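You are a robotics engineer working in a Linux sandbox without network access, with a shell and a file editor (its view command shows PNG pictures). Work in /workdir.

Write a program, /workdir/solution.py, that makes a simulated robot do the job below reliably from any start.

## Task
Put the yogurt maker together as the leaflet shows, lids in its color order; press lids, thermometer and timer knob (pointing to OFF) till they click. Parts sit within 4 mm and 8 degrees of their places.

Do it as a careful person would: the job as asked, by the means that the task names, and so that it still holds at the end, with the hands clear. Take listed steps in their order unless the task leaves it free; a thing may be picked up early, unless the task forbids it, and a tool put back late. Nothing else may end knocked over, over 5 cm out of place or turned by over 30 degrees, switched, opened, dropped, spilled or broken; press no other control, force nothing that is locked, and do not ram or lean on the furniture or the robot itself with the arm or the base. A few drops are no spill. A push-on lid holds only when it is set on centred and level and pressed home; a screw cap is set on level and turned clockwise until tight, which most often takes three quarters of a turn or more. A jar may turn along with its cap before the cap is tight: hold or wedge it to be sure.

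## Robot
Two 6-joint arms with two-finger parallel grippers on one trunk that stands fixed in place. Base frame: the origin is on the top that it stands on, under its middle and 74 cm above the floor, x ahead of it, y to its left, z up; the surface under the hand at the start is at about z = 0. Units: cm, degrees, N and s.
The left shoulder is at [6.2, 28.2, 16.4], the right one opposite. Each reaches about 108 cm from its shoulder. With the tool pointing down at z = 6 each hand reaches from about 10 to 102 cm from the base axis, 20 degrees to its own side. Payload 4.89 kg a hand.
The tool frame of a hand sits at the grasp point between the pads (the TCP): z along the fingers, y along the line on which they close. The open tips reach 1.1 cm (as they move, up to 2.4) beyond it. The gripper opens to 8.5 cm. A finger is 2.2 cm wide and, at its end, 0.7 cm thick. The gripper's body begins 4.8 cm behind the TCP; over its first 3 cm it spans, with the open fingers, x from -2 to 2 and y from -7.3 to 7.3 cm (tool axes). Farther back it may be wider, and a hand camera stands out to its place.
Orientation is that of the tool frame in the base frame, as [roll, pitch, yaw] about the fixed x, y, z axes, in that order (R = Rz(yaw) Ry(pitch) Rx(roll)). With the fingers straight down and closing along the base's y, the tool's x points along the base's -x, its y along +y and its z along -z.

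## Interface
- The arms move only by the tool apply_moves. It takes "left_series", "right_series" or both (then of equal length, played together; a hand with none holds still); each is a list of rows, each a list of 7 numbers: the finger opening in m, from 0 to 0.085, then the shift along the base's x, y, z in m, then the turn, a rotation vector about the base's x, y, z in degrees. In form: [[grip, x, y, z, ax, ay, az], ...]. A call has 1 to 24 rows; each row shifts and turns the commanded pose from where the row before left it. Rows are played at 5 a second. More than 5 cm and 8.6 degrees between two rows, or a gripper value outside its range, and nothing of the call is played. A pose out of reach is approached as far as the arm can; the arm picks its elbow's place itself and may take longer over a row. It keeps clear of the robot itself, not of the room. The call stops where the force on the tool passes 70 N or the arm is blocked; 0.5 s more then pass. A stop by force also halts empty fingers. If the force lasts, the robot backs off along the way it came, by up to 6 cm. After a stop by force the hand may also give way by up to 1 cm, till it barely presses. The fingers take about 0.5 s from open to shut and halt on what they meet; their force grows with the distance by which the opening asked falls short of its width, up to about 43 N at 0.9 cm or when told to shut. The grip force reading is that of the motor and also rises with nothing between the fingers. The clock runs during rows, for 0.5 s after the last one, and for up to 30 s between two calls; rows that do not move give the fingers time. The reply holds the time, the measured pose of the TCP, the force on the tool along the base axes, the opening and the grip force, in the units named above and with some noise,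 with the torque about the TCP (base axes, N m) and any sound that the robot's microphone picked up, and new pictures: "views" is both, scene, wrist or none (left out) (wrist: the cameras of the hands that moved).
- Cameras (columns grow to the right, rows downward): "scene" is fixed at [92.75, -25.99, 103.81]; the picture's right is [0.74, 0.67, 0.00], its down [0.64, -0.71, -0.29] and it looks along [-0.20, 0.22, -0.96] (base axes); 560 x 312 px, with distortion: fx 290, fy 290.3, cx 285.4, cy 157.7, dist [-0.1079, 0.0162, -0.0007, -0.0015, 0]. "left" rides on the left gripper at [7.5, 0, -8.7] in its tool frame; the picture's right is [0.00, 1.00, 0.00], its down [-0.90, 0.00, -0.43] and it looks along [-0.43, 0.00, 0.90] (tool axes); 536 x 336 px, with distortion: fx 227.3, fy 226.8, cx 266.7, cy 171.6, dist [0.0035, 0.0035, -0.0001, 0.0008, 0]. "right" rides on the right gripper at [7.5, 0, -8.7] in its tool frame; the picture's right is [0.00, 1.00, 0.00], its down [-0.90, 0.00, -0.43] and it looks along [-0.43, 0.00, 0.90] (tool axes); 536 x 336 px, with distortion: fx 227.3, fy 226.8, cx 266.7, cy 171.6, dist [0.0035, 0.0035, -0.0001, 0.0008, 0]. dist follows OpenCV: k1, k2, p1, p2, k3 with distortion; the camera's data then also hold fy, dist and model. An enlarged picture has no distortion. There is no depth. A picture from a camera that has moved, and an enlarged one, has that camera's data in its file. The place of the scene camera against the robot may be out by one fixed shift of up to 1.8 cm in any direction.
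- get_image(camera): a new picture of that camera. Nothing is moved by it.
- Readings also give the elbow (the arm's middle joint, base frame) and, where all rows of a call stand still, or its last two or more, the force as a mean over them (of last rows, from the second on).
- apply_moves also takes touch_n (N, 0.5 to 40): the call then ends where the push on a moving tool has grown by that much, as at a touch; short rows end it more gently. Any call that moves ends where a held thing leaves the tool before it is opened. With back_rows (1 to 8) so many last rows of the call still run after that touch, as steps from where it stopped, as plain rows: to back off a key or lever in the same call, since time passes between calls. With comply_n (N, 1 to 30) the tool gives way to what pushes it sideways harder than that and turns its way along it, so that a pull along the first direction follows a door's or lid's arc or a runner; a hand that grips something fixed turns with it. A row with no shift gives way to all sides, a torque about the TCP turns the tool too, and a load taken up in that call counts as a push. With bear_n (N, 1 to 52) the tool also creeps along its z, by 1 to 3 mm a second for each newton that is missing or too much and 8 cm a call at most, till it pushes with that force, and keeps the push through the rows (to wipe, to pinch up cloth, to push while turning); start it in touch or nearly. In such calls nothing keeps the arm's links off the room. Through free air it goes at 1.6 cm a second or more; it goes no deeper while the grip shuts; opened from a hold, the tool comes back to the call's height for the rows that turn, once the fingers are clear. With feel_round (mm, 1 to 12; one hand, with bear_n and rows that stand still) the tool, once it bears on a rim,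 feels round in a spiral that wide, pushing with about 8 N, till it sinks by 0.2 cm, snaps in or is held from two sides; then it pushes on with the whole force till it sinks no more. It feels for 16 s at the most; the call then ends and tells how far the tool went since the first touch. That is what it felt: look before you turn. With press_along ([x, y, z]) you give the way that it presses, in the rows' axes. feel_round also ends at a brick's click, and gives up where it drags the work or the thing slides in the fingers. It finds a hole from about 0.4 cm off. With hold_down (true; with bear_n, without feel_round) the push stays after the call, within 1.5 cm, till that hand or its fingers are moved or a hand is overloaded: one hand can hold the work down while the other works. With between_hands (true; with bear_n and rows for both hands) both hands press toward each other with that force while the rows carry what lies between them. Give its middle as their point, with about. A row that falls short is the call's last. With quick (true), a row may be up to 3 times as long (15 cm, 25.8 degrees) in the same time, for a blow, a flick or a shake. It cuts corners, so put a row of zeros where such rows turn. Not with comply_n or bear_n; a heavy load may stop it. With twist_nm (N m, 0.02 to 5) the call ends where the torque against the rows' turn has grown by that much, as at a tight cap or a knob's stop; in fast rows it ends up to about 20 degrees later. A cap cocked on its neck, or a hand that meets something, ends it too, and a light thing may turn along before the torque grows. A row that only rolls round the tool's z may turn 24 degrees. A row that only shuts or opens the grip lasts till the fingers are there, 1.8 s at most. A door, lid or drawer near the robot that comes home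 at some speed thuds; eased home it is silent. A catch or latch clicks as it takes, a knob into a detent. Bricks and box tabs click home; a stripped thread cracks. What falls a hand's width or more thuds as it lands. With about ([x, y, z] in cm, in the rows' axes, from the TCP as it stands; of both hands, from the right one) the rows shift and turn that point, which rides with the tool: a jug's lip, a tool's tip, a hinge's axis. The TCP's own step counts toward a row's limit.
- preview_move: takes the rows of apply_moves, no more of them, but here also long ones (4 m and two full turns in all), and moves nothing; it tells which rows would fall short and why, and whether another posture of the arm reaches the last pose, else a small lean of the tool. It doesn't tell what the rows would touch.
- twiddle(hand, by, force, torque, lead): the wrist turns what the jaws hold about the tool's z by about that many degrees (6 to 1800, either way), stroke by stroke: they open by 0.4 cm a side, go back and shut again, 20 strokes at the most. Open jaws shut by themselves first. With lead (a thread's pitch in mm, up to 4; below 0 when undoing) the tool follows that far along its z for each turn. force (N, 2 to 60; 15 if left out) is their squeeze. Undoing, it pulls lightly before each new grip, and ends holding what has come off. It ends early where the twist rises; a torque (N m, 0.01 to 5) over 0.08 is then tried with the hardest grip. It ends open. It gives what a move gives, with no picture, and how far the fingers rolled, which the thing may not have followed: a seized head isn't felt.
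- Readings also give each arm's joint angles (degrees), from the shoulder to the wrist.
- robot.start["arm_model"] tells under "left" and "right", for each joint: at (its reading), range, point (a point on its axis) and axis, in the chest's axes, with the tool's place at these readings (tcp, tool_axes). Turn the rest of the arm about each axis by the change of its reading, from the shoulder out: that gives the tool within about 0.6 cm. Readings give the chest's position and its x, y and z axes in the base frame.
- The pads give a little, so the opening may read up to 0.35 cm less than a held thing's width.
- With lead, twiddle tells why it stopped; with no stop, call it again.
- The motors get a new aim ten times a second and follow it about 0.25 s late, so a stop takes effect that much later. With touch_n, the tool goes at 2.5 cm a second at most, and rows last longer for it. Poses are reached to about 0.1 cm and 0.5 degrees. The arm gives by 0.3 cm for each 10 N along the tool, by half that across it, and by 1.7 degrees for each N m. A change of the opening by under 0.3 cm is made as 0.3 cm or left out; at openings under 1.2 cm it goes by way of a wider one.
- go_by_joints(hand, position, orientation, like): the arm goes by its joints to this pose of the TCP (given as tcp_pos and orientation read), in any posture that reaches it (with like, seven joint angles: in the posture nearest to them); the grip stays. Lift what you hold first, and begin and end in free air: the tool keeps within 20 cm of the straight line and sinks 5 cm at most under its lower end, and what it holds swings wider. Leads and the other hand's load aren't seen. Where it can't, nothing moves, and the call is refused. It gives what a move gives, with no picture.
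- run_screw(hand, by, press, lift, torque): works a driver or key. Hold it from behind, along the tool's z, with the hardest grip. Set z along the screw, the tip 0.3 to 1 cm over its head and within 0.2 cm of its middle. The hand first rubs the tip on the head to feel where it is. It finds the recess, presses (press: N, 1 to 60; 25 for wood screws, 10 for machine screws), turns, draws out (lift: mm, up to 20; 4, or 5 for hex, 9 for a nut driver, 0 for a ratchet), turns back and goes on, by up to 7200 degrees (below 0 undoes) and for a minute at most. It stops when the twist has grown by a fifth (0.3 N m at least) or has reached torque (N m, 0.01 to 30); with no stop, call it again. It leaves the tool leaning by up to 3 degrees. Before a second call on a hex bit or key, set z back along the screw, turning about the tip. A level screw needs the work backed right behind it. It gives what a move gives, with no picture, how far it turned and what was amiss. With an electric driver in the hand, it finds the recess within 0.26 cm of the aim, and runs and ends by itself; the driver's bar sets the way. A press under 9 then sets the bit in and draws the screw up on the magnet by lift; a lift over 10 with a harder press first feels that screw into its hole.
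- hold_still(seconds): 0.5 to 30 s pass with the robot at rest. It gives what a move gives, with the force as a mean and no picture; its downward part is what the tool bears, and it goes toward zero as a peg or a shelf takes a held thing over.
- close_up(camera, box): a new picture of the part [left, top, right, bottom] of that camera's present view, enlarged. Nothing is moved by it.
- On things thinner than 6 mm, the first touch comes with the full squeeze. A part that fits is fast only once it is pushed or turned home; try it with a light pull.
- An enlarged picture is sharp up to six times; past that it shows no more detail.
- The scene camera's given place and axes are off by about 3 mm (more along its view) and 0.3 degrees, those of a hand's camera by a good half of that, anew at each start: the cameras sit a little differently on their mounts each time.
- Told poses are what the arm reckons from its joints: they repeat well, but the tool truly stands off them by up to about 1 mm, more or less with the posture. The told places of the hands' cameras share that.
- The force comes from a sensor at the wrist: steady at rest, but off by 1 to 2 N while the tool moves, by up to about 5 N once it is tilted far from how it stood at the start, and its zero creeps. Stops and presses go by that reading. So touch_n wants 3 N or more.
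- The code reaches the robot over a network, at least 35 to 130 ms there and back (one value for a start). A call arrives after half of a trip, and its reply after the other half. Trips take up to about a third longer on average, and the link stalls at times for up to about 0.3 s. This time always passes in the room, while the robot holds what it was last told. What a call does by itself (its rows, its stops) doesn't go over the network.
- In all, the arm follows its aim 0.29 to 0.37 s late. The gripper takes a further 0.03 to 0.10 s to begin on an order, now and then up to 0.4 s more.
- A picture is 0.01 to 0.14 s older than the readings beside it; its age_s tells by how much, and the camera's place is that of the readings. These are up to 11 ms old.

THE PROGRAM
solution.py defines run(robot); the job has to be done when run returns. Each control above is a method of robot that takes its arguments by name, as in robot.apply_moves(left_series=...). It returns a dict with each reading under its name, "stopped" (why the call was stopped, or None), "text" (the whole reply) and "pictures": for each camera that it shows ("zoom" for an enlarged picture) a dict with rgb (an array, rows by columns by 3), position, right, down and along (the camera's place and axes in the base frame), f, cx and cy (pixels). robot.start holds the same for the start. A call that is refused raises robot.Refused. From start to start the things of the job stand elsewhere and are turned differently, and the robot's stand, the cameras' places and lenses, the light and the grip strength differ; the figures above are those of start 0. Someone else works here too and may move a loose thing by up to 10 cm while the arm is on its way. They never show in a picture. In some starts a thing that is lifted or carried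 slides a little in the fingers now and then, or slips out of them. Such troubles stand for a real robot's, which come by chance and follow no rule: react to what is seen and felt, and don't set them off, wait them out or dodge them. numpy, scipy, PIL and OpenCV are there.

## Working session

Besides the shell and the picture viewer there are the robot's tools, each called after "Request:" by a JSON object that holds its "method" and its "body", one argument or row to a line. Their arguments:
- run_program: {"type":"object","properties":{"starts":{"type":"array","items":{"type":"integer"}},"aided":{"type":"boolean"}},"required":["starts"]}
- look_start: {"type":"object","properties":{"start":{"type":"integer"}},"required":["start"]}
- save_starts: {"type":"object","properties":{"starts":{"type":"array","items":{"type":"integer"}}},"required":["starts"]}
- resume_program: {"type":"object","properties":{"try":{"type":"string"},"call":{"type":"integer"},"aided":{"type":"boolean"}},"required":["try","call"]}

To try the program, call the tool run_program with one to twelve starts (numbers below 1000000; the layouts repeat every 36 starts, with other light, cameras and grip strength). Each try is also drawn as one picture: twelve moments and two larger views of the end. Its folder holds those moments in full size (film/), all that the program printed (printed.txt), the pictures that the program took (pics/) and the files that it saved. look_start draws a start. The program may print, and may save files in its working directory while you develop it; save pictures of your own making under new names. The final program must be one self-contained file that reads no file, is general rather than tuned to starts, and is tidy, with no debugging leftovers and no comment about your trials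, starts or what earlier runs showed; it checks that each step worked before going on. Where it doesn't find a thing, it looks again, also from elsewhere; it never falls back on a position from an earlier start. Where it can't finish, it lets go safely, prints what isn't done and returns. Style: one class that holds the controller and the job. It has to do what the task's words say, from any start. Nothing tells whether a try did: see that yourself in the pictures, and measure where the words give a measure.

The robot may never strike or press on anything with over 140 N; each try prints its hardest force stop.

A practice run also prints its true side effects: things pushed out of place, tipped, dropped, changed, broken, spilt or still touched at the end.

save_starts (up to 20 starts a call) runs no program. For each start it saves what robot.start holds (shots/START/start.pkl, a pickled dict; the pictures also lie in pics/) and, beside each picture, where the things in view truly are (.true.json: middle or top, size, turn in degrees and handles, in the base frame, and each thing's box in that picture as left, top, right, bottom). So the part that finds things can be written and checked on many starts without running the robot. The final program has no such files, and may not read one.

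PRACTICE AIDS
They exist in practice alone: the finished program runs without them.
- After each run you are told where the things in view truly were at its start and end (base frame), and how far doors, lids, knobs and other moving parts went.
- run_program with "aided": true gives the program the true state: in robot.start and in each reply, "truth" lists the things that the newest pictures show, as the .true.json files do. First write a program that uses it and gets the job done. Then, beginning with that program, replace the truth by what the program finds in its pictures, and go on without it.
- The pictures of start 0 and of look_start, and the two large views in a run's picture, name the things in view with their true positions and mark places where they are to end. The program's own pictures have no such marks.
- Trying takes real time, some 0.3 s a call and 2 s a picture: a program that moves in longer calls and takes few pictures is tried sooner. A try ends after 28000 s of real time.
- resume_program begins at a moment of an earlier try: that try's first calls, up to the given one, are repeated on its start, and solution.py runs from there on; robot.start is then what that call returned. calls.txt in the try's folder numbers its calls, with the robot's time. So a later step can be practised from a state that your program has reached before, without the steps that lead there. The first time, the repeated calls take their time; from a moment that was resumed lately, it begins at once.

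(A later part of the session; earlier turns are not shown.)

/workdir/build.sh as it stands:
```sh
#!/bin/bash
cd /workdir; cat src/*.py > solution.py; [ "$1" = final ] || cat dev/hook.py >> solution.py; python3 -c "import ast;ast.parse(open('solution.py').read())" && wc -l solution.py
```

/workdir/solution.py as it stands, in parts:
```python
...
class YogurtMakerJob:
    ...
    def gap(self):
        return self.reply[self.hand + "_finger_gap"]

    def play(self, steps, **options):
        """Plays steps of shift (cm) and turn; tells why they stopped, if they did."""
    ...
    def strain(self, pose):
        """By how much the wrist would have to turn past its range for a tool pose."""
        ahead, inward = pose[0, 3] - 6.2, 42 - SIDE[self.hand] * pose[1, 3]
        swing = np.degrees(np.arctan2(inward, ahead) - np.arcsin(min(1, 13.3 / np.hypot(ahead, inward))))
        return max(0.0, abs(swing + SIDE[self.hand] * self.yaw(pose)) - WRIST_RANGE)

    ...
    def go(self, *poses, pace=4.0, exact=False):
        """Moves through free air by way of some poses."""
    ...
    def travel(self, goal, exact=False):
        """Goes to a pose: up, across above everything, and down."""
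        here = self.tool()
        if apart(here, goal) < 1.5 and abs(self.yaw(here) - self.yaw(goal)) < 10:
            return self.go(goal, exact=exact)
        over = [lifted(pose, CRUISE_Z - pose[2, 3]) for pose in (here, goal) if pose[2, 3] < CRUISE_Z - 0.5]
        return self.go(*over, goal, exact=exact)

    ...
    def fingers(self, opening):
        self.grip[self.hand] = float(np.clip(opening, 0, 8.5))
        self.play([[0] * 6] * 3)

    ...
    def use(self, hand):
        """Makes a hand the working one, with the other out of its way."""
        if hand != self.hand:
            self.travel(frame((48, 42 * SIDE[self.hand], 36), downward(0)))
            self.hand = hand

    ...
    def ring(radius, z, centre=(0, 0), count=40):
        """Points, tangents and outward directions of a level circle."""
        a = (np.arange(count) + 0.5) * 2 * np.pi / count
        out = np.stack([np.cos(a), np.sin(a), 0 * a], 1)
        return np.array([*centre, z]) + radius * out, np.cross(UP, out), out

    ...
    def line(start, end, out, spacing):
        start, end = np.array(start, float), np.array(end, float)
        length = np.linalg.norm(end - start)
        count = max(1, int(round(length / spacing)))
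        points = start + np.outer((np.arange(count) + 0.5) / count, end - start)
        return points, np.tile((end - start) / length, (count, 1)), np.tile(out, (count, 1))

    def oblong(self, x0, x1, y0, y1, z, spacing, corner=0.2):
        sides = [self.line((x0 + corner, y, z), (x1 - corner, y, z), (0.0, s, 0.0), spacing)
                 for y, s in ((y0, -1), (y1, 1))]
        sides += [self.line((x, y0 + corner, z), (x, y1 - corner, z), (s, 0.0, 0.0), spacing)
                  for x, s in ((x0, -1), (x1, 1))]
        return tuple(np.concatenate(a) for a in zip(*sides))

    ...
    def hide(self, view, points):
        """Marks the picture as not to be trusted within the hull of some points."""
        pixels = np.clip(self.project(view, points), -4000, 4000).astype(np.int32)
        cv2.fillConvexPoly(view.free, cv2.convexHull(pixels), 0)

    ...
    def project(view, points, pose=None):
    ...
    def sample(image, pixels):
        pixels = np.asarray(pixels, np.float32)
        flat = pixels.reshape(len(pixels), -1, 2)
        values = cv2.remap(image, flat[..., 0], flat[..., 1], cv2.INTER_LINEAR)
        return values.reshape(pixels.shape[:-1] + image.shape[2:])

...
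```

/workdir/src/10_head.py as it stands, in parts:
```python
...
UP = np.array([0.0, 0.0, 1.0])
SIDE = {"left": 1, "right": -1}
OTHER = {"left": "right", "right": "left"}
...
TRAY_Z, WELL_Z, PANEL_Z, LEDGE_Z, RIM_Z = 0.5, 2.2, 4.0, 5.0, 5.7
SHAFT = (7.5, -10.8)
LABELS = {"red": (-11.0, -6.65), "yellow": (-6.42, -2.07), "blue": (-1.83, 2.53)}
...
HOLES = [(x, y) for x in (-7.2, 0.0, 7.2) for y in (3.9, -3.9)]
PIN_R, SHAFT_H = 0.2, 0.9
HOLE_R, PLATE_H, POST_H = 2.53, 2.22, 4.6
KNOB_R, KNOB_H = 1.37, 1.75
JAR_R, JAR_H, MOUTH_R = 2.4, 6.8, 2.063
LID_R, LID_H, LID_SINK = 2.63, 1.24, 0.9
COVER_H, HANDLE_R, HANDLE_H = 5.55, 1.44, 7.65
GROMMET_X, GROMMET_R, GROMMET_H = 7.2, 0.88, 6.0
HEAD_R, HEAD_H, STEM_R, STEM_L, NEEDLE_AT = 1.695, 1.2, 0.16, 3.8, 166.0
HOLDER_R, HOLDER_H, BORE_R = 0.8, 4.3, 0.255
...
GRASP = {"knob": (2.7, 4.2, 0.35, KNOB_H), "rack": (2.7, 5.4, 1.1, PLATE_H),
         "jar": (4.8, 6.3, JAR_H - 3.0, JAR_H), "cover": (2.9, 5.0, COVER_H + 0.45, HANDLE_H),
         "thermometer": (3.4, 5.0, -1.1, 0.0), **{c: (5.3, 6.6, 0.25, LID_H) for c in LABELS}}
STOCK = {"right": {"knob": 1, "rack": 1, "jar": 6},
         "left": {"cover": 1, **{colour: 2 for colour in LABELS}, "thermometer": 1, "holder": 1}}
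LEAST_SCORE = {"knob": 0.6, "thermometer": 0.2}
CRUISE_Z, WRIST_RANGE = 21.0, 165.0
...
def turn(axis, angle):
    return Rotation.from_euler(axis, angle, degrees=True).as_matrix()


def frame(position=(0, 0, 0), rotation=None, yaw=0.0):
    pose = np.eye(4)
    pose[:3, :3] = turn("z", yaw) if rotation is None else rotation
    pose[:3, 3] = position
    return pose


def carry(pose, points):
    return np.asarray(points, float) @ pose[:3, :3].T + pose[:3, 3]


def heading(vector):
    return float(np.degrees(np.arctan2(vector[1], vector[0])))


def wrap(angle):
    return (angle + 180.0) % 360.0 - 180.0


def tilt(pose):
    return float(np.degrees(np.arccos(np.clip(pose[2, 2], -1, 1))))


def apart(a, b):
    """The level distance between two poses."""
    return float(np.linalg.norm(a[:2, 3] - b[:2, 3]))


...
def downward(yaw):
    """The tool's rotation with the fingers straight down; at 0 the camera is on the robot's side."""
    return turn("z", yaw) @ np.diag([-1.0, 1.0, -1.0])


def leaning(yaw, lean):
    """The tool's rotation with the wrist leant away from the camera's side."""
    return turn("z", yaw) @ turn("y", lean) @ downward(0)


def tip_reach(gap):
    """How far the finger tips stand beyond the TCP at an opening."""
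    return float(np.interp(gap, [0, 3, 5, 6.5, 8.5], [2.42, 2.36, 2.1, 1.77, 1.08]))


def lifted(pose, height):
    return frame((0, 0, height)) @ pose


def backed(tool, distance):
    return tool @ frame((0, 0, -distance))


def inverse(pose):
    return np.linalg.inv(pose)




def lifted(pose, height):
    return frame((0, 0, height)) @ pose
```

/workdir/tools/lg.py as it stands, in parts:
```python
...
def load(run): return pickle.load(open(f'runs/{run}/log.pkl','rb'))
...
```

```bash
cd /workdir && cat > src/45_find.py <<'E'

    def look(self, at=None, span=0.0):
        """A picture of the working hand's camera, if wanted enlarged to a span (cm) about a point."""
        hand, lens, zoom = self.hand, self.lens[self.hand], 1.0
        if at is not None:
            camera = self.tool() @ inverse(lens.tool) @ lens.told
            size = np.array(lens.free.shape[::-1], float)
            zoom = min(size[1] * np.linalg.norm(at - camera[:3, 3]) / (span * lens.focal[1]), 3.0)
        if zoom > 1.15:
            half = size / (2 * zoom)
            middle = np.clip(self.project(lens, np.asarray(at), camera), half, size - half)
            box = np.round([*(middle - half), *(middle + half)]).astype(int).tolist()
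            picture = self.robot.close_up(camera=hand, box=box)["pictures"]["zoom"]
        else:
            picture = self.robot.get_image(camera=hand)["pictures"][hand]
        return self.make_view(hand, picture, self.tool(), self.gap())

    def close_look(self, kind, pose):
        top, span = {"thermometer": (-1.5, 9), "rack": (0, 30), "cover": (0, 30), "knob": (0, 5)}.get(kind, (0, 7.5))
        return self.look(carry(pose, (0, 0, GRASP[kind][3] + top)), span)

    # ---------------------------------------------------------------- finding

    @staticmethod
    def stances(kind, z=TRAY_Z):
        """The ways in which a part may rest on a surface."""
        if kind == "thermometer":
            rests = ((90, HEAD_R), (68, 2.05), (145, 0.5), (180, 0.0))
            return [frame((0, 0, z + HOLDER_H + HEAD_H - 0.1))] + [
                frame((0, 0, z + height), turn("z", yaw) @ turn("y", lean))
                for lean, height in rests for yaw in np.arange(0, 360, {145: 15, 180: 360}.get(lean, 7.5))]
        span, step = {"base": (360, 3), "rack": (180, 3), "cover": (360, 2.5), "knob": (360, 12)}.get(kind, (1, 1))
        return [frame((0, 0, z), yaw=yaw) for yaw in np.arange(0, span, step)]

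    def by_needle(self, view, pose):
        """A thermometer's pose, turned about its stem as the red needle in a picture tells."""
        rings = np.stack([self.ring(radius, 0.05, count=120)[0] for radius in (0.45, 0.6, 0.75)])
        rgb = self.sample(view.rgb, self.project(view, carry(pose, rings))) + 8
        redness = gaussian_filter1d(np.log(rgb[..., 0] / rgb[..., 1]).mean(0), 1.5, mode="wrap")
        return pose @ frame(yaw=3 * (np.argmax(redness) + 0.5) - NEEDLE_AT)

    def measure(self, view, kind, guess, reach=0.45):
        """The pose of a part that rests near a guess, or None if it isn't there."""
        freedom = (1, 1, 0, 0, 0, {"base": 3, "rack": 3, "cover": 3, "knob": 10, "thermometer": 10}.get(kind, 0))
        if kind == "thermometer" and tilt(guess) > 15:
            freedom = (1, 1, 0.3, 8, 8, 8)
        elif kind == "thermometer":
            guess = self.refine([view], kind, self.by_needle(view, guess), freedom, reaches=(reach, 0.2)).pose
            guess, reach = self.by_needle(view, guess), 0.2
        fit = self.refine([view], kind, guess, freedom, reaches=(reach, min(reach, 0.3), 0.2, 0.12))
        return fit.pose if fit.match > 0.5 and fit.seen > 0.1 else None

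    def find_base(self):
        """Finds the base, and on its known shape how each hand's camera sits on its mount."""
        for shift in (0, 8, -8):
            views = []
            for self.hand in ("left", "right"):
                self.travel(frame((52 + shift, (30 - abs(shift)) * SIDE[self.hand], 36), downward(0)))
                views.append(self.look())
            score, self.base.pose = self.search(views, "base", self.stances("base", 0.0), (57, 0), 24)[0]
            if score > 0.3 and all(self.calibrate(far) for far in views):
                return
        raise RuntimeError("the base is not in sight")

    def calibrate(self, far):
        self.use(far.hand)
        near = []
        for yaw in (0, 110, -110):
            self.travel(frame((*self.base.pose[:2, 3], CRUISE_Z), downward(yaw)))
            near.append(self.look())
        start = self.search(near, "base", self.stances("base", 0.0), self.base.pose[:2, 3], 11)[0][1]
        fit = self.refine(near + [far], "base", start, (1, 1, 0, 0, 0, 3),
                          reaches=(0.8, 0.8, 0.5, 0.5, 0.3, 0.15, 0.1), mount=True)
        self.base.pose, self.mount[far.hand] = fit.pose, fit.mount
        return fit.match > 0.7

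    def survey(self):
        """Lists the parts that lie loose on the working hand's side of the base."""
        hand, side = self.hand, SIDE[self.hand]
        centre = self.base.pose[:2, 3] + (4, 30 * side)
        views = []
        for (ahead, out), yaw in (((-2, -4), 0), ((3, 0), 60)):
            self.travel(frame((centre[0] + ahead, centre[1] + out * side, 29), downward(yaw * side)))
            views.append(self.look())
        self.loose = [part for part in self.loose if part.hand != hand]
        for kind, count in STOCK[hand].items():
            count -= sum(part.kind == kind for part in self.fitted)
            for score, pose in self.search(views, kind, self.stances(kind), centre, 22, count):
                if score > LEAST_SCORE.get(kind, 0.5):
                    self.loose.append(SimpleNamespace(kind=kind, pose=pose, hand=hand))
                    if kind in LABELS or kind == "cover":
                        for view in views:
                            self.hide_part(view, kind, pose)

    def hide_part(self, view, kind, pose):
        top = self.bulk(kind)
        self.hide(view, carry(pose, np.concatenate([top, top * (1.03, 1.03, kind in ("rack", "thermometer"))])))

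    # ---------------------------------------------------------------- room

    def bulk(self, kind):
        """Points on the upper edges of a part."""
        if kind == "base":
            curves = [self.oblong(-12, 12, -8.5, 8.5, RIM_Z, 0.5), self.oblong(-11.6, 11.6, -8.1, 8.1, RIM_Z, 0.5)]
        elif kind == "rack":
            curves = [self.oblong(-10.6, 10.6, -7.1, 7.1, PLATE_H, 0.5)]
            curves += [self.ring(0.7, POST_H, (x, 0), 8) for x in (-3.6, 3.6)]
        elif kind == "cover":
            curves = [self.oblong(-11.4, 11.4, -7.9, 7.9, COVER_H, 0.5), self.ring(HANDLE_R, HANDLE_H)]
        elif kind == "thermometer":
            curves = [self.ring(HEAD_R, 0), self.ring(HEAD_R, -HEAD_H), self.line(-UP, -5 * UP, UP, 0.4)]
        else:
            curves = [self.ring(*{"knob": (KNOB_R, KNOB_H), "jar": (JAR_R, JAR_H),
                                  "holder": (HOLDER_R, HOLDER_H)}.get(kind, (LID_R, LID_H)))]
        return np.concatenate([curve[0] for curve in curves])

    def obstacles(self, *but):
        things = [self.base] + self.loose + self.fitted
        return np.concatenate([carry(t.pose, self.bulk(t.kind)) for t in things if not any(t is b for b in but)])

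    @staticmethod
    def clearance(tool, opening, points):
        """The least distance of the gripper from some points, on its way to a pose along its own axis."""
        x, y, z = carry(inverse(tool), points).T
        half, tip = opening / 2, tip_reach(opening - 1.3)
        boxes = ((-1.1, 1.1, half + 0.8, tip), (-1.1, 1.1, half + 1.3, tip - 1), (-2, 2, half + 3.2, tip - 4),
                 (-2, 2, 7.3, -4.8), (-4.2, 4.2, 4.2, -7.8), (3, 10.5, 3, -6.5))
        least = 9.0
        for x0, x1, side, front in boxes:
            outside = np.stack([np.maximum(x0 - x, x - x1), np.abs(y) - side, z - front])
            least = min(least, np.min(np.linalg.norm(np.maximum(outside, 0), axis=0) + np.minimum(outside.max(0), 0)))
        return float(least)

    def merit(self, tool, opening, points):
        """How good a tool pose is: room counts most, then an easy wrist."""
        room = self.clearance(tool, opening, points)
        return min(room, 0.3) * 4 + min(room, 1.2) - abs(self.yaw(tool)) / 400 - self.strain(tool)
E
cat > src/50_job.py <<'E'

    # ---------------------------------------------------------------- taking

    @staticmethod
    def need(value, trouble):
        if value is None or value is False:
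            raise RuntimeError(trouble)
        return value

    @staticmethod
    def grasp_pose(kind, pose, yaw):
        width, _, tips, _ = GRASP[kind]
        return frame(carry(pose, (0, 0, tips)) + tip_reach(width) * UP, downward(yaw))

    def plan(self, part, seat):
        """The hand's yaws for taking an upright part and for setting it on its seat."""
        kind, points = part.kind, self.obstacles(part)

        def taking(yaw):
            return self.merit(self.grasp_pose(kind, part.pose, yaw), GRASP[kind][1], points)

        def setting(yaw):
            return self.merit(self.grasp_pose(kind, seat, yaw), GRASP[kind][1] - 0.5, points)

        if kind in ROUND:
            yaws = np.arange(-150.0, 151, 5)
            return max(yaws, key=taking), max(yaws, key=setting)
        own, wanted = heading(part.pose[:3, 0]), heading(seat[:3, 0])
        across = {"rack": (0, 180), "knob": (75, 105, 255, 285), "cover": (180,)}.get(kind, np.arange(0, 360, 10))
        pairs = [(wrap(own + a), wrap(wanted + a + flip)) for a in across for flip in (0, 180 * (kind == "rack"))]
        return max(pairs, key=lambda pair: taking(pair[0]) + setting(pair[1]))

    def sight(self, part, yaw):
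        """Measures a loose part from above it."""
        kind, big = part.kind, part.kind in ("rack", "cover")
        top = carry(part.pose, (0, 0, GRASP[kind][3]))
        self.travel(frame(top + (14 if big else 9) * UP, downward(yaw)))
        view = self.look(top, 30 if big else 14)
        if kind != "thermometer":
            stances = self.stances(kind, part.pose[2, 3])
        else:
            stances = self.stances(kind) + [frame(part.pose[2, 3] * UP, part.pose[:3, :3])]
        pose = self.search([view], kind, stances, part.pose[:2, 3], 2.5)[0][1]
        part.pose = self.need(self.measure(view, kind, pose), f"the {kind} is not where it was")

    def take(self, part, tool, width, opening, depth):
        """Closes in on a part along the tool's axis from a depth away, and grips it."""
        kind, before = part.kind, part.pose
        self.grip[self.hand] = opening
        self.travel(backed(tool, depth), exact=True)
        part.pose = self.need(self.measure(self.close_look(kind, before), kind, before), f"the {kind} has moved")
        tool = frame(part.pose[:3, 3] - before[:3, 3]) @ tool
        self.need(self.feel(tool) < 0.25, f"the fingers met something at the {kind}")
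        self.fingers(width - 1.0)
        self.need(abs(self.gap() - width) < 0.4, f"the {kind} is not between the pads")
        pose = self.need(self.measure(self.close_look(kind, part.pose), kind, part.pose), f"the {kind} is held askew")
        self.load = SimpleNamespace(part=part, held=inverse(self.tool()) @ pose, width=self.gap(),
                                    opening=opening, origin=pose)

    def pick(self, part, seat):
        """Takes an upright part; gives the tool's rotation for setting it down."""
        width, opening, tips, top = GRASP[part.kind]
        yaw, final = self.plan(part, seat)
        self.take(part, self.grasp_pose(part.kind, part.pose, yaw), width, opening, top - tips + 1.0)
        return downward(final)

    def check_load(self):
        """Measures the held part in the fingers anew; tells how far it has slid."""
        kind, held = self.load.part.kind, self.load.held
        self.need(abs(self.gap() - self.load.width) < 0.5, f"the {kind} slipped out")
        view = self.close_look(kind, self.tool() @ held)
        spin, axes = {"knob": 8, "thermometer": 4, "cover": 2, "rack": 1}.get(kind, 0), view.tool[:3, :3]
        fit = self.refine([view], kind, view.tool @ held, (0.3, 0.1, 0, 0, 0, spin), axes)
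        if fit.match < 0.7 or apart(fit.pose, view.tool @ held) > 0.12:
            fits = [self.refine([view], kind, view.tool @ frame((0, 0, slide)) @ held, (0.3, 0.1, 0.5, 1, 5, spin), axes)
                    for slide in (0, 0.4, 0.8, 1.2)]
            best = max(fits, key=lambda f: f.match)
            fit = best if best.match > fit.match + 0.1 else fit
        self.load.held = inverse(view.tool) @ fit.pose
        return float(np.linalg.norm(self.load.held[:3, 3] - held[:3, 3]))

    # ---------------------------------------------------------------- setting down

    def aim(self, seat, rotation, any_turn=False):
        """The tool's pose, near a rotation, that puts the held part on a seat."""
        kind, held = self.load.part.kind, self.load.held
        wanted = seat[:3, :3].T @ rotation @ held[:3, :3]
        spin = heading((wanted[0, 0] + wanted[1, 1], wanted[1, 0] - wanted[0, 1]))
        if not any_turn and kind not in ROUND:
            spin = 180 * round(spin / 180) * (kind == "rack")
        return seat @ frame(yaw=spin) @ inverse(held)

    def let_go(self):
        self.load.part.pose = self.tool() @ self.load.held
        self.fingers(self.load.opening - 0.5)
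        self.load = None

    def push(self, most):
        """Pushes down ever harder, till something snaps or a force (N) is reached, and eases off."""
        rest, count = self.reply[self.hand + "_wrist_force"][2], 0
        while count < 14 and not self.snapped and self.reply[self.hand + "_wrist_force"][2] - rest < most:
            count += 1
            if self.play([[0, 0, -0.1, 0, 0, 0]] * 2):
                break
        self.play([[0, 0, 0.05 * count, 0, 0, 0]] * 4)

    def press(self, part):
        """Presses on a part's top with the shut finger tips."""
        self.go(lifted(self.tool(), 2.5))
        self.fingers(0)
        pad = frame(carry(part.pose, (0, 0, GRASP[part.kind][3])) + tip_reach(0) * UP, downward(self.yaw(self.tool())))
        self.go(lifted(pad, 1.0), exact=True)
        self.need(self.feel(lifted(pad, -0.8), pace=0.2) > 0.1, f"the {part.kind} is not under the finger tips")
        self.push(50)

    def find_seat(self, host, place):
        """Measures the part that the held one goes onto; gives the seat."""
        kind, seat = self.load.part.kind, host.pose @ place
        view = self.close_look("jar", host.pose) if host.kind == "jar" else self.look()
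        free, pose = view.free.copy(), view.tool @ self.load.held
        if kind != "cover":
            self.hide_part(view, kind, pose)
        if kind == "rack":
            windows = np.zeros_like(free)
            for hole in HOLES:
                rim = self.project(view, carry(pose, self.ring(HOLE_R - 0.3, PLATE_H - 0.15, hole)[0]))
                cv2.fillConvexPoly(windows, rim.astype(np.int32), 1)
            view.free |= free & windows
        host.pose = self.need(self.measure(view, host.kind, host.pose), f"the {host.kind} is not where it was")
        seat = host.pose @ place
        if kind in SOCKET:
            socket, depth = SOCKET[kind]
            pose = self.measure(self.look(lifted(seat, -depth)[:3, 3], 7), socket, lifted(seat, -depth), 0.3)
            seat = lifted(self.need(pose, f"the {socket} is not in sight"), depth)
        return seat

    def enter(self, host, place, rotation, short=0.0):
        """Carries the held part to its seat and lowers it till it bears, or is short of the seat by so much."""
        kind = self.load.part.kind
        entry, leant = ENTRY[kind], rotation[2, 2] > -0.9
        for _ in range(4):
            lookout = self.aim(host.pose @ place, rotation, leant)
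            self.travel(lifted(frame(-3.5 * leaning(self.yaw(lookout), 0)[:, 0] * (not leant)) @ lookout, entry + 4))
            self.check_load()
            seat = self.find_seat(host, place)
            goal = self.aim(seat, rotation, leant)
            self.go(lifted(goal, entry + 4), lifted(goal, entry + 1.0), exact=True)
            if self.check_load() > 0.12:
                continue
            self.snapped = False
            left = self.feel(lifted(goal, short or -0.6)) + (short or -0.6)
            if left > short + 0.5 and kind in SOCKET and not leant:
                self.play([[0] * 6] * 3, bear_n=10, feel_round=3)
                left = self.feel(lifted(self.tool(), -left - 0.6)) - 0.6 if self.tool()[2, 3] < goal[2, 3] + left - 0.15 else left
            if left < short + 0.5:
                return seat
            self.go(lifted(self.tool(), entry + 4 - left), pace=1.5)
        raise RuntimeError(f"the {kind} does not go onto its seat")

    def stand_up(self, part, cover, place):
        """Lays a tipped thermometer out in the open, takes it with a leaning hand and stands it in the grommet."""
        spot = frame((*np.mean(self.emptied, 0)[:2], TRAY_Z + HEAD_R), turn("z", 90) @ turn("y", 90))
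        if apart(part.pose, spot) > 3 or abs(wrap(heading(part.pose[:3, 2]) - 90)) > 30 or tilt(part.pose) > 100:
            points, lean = self.obstacles(part), max(0.0, tilt(part.pose) - 130)
            ways = [(frame(carry(part.pose, (0, 0, -down)) - (tip_reach(width) - 0.6) * turned[:, 2], turned), width)
                    for down, width in ((0.6, 2 * HEAD_R), (0.2, 2 * HEAD_R), (2.8, 2 * STEM_R), (3.6, 2 * STEM_R))
                    for turned in (leaning(heading(part.pose[:3, 2]) + a, lean * sign) for a, sign in ((0, 1), (180, -1)))
                    if tilt(part.pose) < 110 or down > 2]
            tool, width = max(ways, key=lambda way: self.merit(way[0], way[1] + 1.2, points) + way[1] / 20)
            self.take(part, tool, width, width + 1.2, 4.5)
            self.go(lifted(self.tool(), 2), pace=1.0)
            goal = self.aim(spot, leaning(90 + 180 * (tool[:3, 0] @ part.pose[:3, 2] * (1, 1, 0)[0] > 0), 0), True)
            self.travel(lifted(goal, 2.0))
            self.check_load()
            self.feel(lifted(self.aim(spot, goal[:3, :3], True), -0.5), 3.0)
            self.let_go()
            self.go(backed(self.tool(), 4))
            self.sight(part, 90)
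        turned = leaning(heading(part.pose[:3, 2]), 45)
        middle = carry(part.pose, (0, 0, -HEAD_H / 2))
        self.take(part, frame(middle + 0.15 * UP - (tip_reach(2 * HEAD_R) - 1.1) * turned[:, 2], turned), 2 * HEAD_R, 5.0, 4.0)
        self.go(lifted(self.tool(), 2), pace=1.0)
        points, seat = self.obstacles(part), lifted(cover.pose @ place, 1.0)
        rotation = max((leaning(yaw, -45) for yaw in np.arange(-150, 151, 30)),
                       key=lambda r: self.merit(self.aim(seat, r, True), 5.0, points) + r[1, 0])
        part.pose = lifted(self.enter(cover, place, rotation, short=1.0), 0.3)
        seat = part.pose
        self.let_go()
        part.pose = seat
        self.go(backed(self.tool(), 4))
        self.sight(part, self.yaw(self.tool()))

    # ---------------------------------------------------------------- the job

    def put(self, part, host, place):
        """Takes a loose part, sets it on its seat, presses it home if it snaps, and looks at the result."""
        kind, seat = part.kind, host.pose @ place
        self.grip[self.hand] = GRASP[kind][1]
        self.sight(part, 0 if tilt(part.pose) > 15 else self.plan(part, seat)[0])
        if kind in LABELS:
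            self.emptied.append(part.pose[:3, 3])
        if tilt(part.pose) > 15:
            self.stand_up(part, host, place)
        rotation = self.pick(part, seat)
        if kind == "thermometer" and apart(part.pose, seat) < 0.5:
            seat = frame((*part.pose[:2, 3], seat[2, 3]), seat[:3, :3])
            self.go(lifted(self.tool(), 0.6), lifted(self.aim(seat, rotation), 1.0), exact=True)
            self.feel(lifted(self.aim(seat, rotation), -0.6))
        else:
            self.go(lifted(self.tool(), 2), pace=1.0)
            seat = self.enter(host, place, rotation)
        if kind in SNAPS:
            self.push(12)
        self.let_go()
        if kind in SNAPS and not self.snapped:
            self.press(part)
        self.go(lifted(self.tool(), 8))
        part.pose = self.need(self.measure(self.close_look(kind, seat), kind, seat), f"the {kind} is not on its seat")
        self.need(self.snapped or kind not in SNAPS, f"the {kind} did not click")

    def fit(self, kind, host, place):
        self.use("right" if kind in STOCK["right"] else "left")
        for _ in range(4):
            try:
                if not any(p.kind == kind for p in self.loose):
                    self.survey()
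                part = self.need(min((p for p in self.loose if p.kind == kind), default=None,
                                     key=lambda p: apart(p.pose, self.base.pose)), f"no {kind} is in sight")
                self.put(part, host, place)
                self.loose = [p for p in self.loose if p is not part]
                self.fitted.append(part)
                return part
            except RuntimeError as trouble:
                print("Trying again:", trouble)
                self.load = None
                self.fingers(GRASP[kind][1])
                self.go(lifted(self.tool(), 5))
                self.survey()
        raise RuntimeError("gave up on the " + kind)

    def run(self):
        self.find_base()
        base = self.base
        self.fit("knob", base, frame((*SHAFT, PANEL_Z), yaw=180))
        rack = self.fit("rack", base, frame((0, 0, WELL_Z)))
        jars = [self.fit("jar", rack, frame((*hole, 0))) for hole in HOLES]
        for jar, colour in zip(jars, ["red", "red", "yellow", "yellow", "blue", "blue"]):
            self.fit(colour, jar, frame((0, 0, JAR_H - LID_SINK)))
        cover = self.fit("cover", base, frame((0, 0, LEDGE_Z)))
        self.fit("thermometer", cover, frame((GROMMET_X, 0, GROMMET_H + HEAD_H)))
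        self.use(OTHER[self.hand])


def run(robot):
    YogurtMakerJob(robot).run()
E
python3 - <<'E'
p='/workdir/src/10_head.py'; s=open(p).read()
s=s.replace("SHAFT = (7.5, -10.8)","SHAFT = (7.45, -10.8)")
s=s.replace("LEAST_SCORE =",'''# How far a part overlaps what it goes onto, and which part has a socket how far below its seat.
ENTRY = {"knob": SHAFT_H, "rack": RIM_Z - WELL_Z, "jar": RIM_Z - WELL_Z, "cover": 4.5, "thermometer": STEM_L,
         **{colour: 1.0 for colour in LABELS}}
SOCKET = {"knob": ("shaft", 0.0), "thermometer": ("grommet", HEAD_H)}
ROUND, SNAPS = ("jar", *LABELS), ("knob", "thermometer", *LABELS)
LEAST_SCORE =''')
open(p,'w').write(s)
p='/workdir/src/50_job.py'; s=open(p).read()
s=s.replace("leaning(90 + 180 * (tool[:3, 0] @ part.pose[:3, 2] * (1, 1, 0)[0] > 0), 0)","downward(self.yaw(tool) + 90 - heading(part.pose[:3, 2]))")
open(p,'w').write(s)
E
cat > dev/hook.py <<'E'


# ---- development hooks
import pickle, sys
np.set_printoptions(precision=2, suppress=True, linewidth=200)
NAMES = {"base": "maker base", "rack": "jar rack", "jar": "yogurt jar", "cover": "clear cover", "thermometer": "thermometer",
         "red": "red jar lid", "yellow": "yellow jar lid", "blue": "blue jar lid", "knob": "knob"}
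LOG, VIEWS = [], {}
_Job = YogurtMakerJob
class YogurtMakerJob(_Job):
    def make_view(self, hand, picture, tool, gap):
        v = super().make_view(hand, picture, tool, gap); v.picture = picture; v.truth = getattr(self.robot, "truth_now", None); v.index = getattr(self.robot, "shots", 0); v.mount = self.mount[hand]
        return v
    def note(self, what, kind, views, fit):
        v = views[-1]; e = ""
        c = carry(fit.pose, {"base": (0, -2.15, 2.85), "rack": (0, 0, 2.3), "jar": (0, 0, 3.4), "cover": (0, 0, 3.85), "thermometer": (0, 0, -2.5), "knob": (0, 0, .8)}.get(kind, (0, 0, .62)))
        T = [t for t in (v.truth or []) if NAMES.get(kind, "?") in t["name"]]
        t = min(T, key=lambda t: np.linalg.norm(c - t["centre"])) if T else None
        if t: e = f"err {c - t['centre']} yaw {wrap(heading(fit.pose[:3, 0]) - t['yaw']):.1f} truetilt {t['tilt']}"
        print(f"  #{v.index} c{self.robot.calls} {what} {kind} at {fit.pose[:3, 3]} yaw {heading(fit.pose[:3, 0]):.1f} tilt {tilt(fit.pose):.1f} m{fit.match:.2f} s{fit.seen:.2f} {e}")
        LOG.append(dict(what=what, kind=kind, pose=fit.pose, match=fit.match, true=t, index=v.index,
                        views=[dict(hand=v.hand, picture=v.picture, tool=v.tool, gap=v.gap, free=np.packbits(v.free), pose=v.pose, truth=v.truth) for v in views]))
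    def refine(self, views, kind, *a, **k):
        fit = super().refine(views, kind, *a, **k); f = sys._getframe(1); who = f.f_code.co_name
        if who in ("measure", "<listcomp>"): who = f.f_back.f_code.co_name
        self.note(who, kind, views, fit)
        if k.get("mount"): print("  mount", fit.mount[:3, 3], Rotation.from_matrix(fit.mount[:3, :3]).as_rotvec(degrees=True))
        return fit
    def search(self, views, kind, *a, **k):
        found = super().search(views, kind, *a, **k)
        for score, pose in found: self.note("search-" + sys._getframe(1).f_code.co_name, kind, views, SimpleNamespace(pose=pose, match=score, seen=0))
        return found
    def feel(self, *a, **k):
        left = super().feel(*a, **k); print(f"  c{self.robot.calls} feel in {sys._getframe(1).f_code.co_name} left {left:.2f} F {self.reply[self.hand + '_wrist_force']}"); return left
    def push(self, most):
        z = self.tool()[2, 3]; self.robot.peak = 0; super().push(most); print(f"  c{self.robot.calls} push {most} peak {self.robot.peak} dz {self.tool()[2, 3] - z:.2f} snapped {self.snapped}")
    def take(self, part, tool, *a):
        print(f"TAKE {part.kind} c{self.robot.calls} t={self.reply['time_s']} yaw {self.yaw(tool):.0f} lean {180 - tilt(tool):.0f} room {self.clearance(tool, a[1], self.obstacles(part)):.2f}")
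        super().take(part, tool, *a); print("  gap", self.gap(), "held", self.load.held[:3, 3])
    def check_load(self):
        old = self.load.held; d = super().check_load(); new = self.load.held
        print("  SLID" if d > 0.12 else "  load", new[:3, 3] - old[:3, 3], Rotation.from_matrix(new[:3, :3] @ old[:3, :3].T).as_rotvec(degrees=True), "gap", self.gap()); return d
    def fit(self, *a):
        part = super().fit(*a); print(f"DONE {part.kind} c{self.robot.calls} t={self.reply['time_s']} in base {carry(inverse(self.base.pose), part.pose[:3, 3])}")
        STATES[self.robot.calls] = pickle.dumps({k: v for k, v in self.__dict__.items() if k not in ("robot", "reply")})
        return part
STATES = {}
class Spy:
    def __init__(self, robot): self.r = robot; self.start = robot.start; self.Refused = robot.Refused; self.shots = self.calls = self.peak = 0; self.truth_now = None; self.final = {}
    def __getattr__(self, name):
        f = getattr(self.r, name)
        def g(**k):
            self.calls += 1
            r = f(**k)
            if r.get("pictures"): self.shots += 1; self.truth_now = r.get("truth")
            self.peak = max([self.peak] + [r[h + "_wrist_force"][2] for h in SIDE if h + "_wrist_force" in r])
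            heard = [l for l in r["text"].split("\n") if any(w in l.lower() for w in ("sound", "heard", "snap", "click", "thud", "crack"))]
            if heard: print("  HEARD", r.get("time_s"), heard)
            if r.get("stopped") and "as much as was asked" not in r["stopped"]: print(f"  STOP c{self.calls}", r.get("time_s"), r["stopped"])
            return r
        return g
def run(robot):
    try:
        YogurtMakerJob(Spy(robot)).run()
    finally:
        pickle.dump(LOG, open("log.pkl", "wb")); pickle.dump(STATES, open("states.pkl", "wb"))
E
./build.sh; python3 -m pyflakes solution.py 2>/dev/null | head; python3 - <<'E'
import sys; sys.path.insert(0,'/workdir')
import solution as S, numpy as np
np.set_printoptions(precision=2,suppress=True)
print(S.leaning(90,45))
E
cat runs/011_start3/calls.txt | sed -n 1,8p
```

```text
1040 solution.py
[[-0.   -1.   -0.  ]
 [-0.71  0.   -0.71]
 [ 0.71  0.   -0.71]]
1 1.6 s apply_moves
2 1.7 s get_image
3 3.5 s apply_moves
4 3.7 s get_image
5 6.9 s apply_moves
6 9.9 s apply_moves
7 10.0 s get_image
8 13.8 s apply_moves
```

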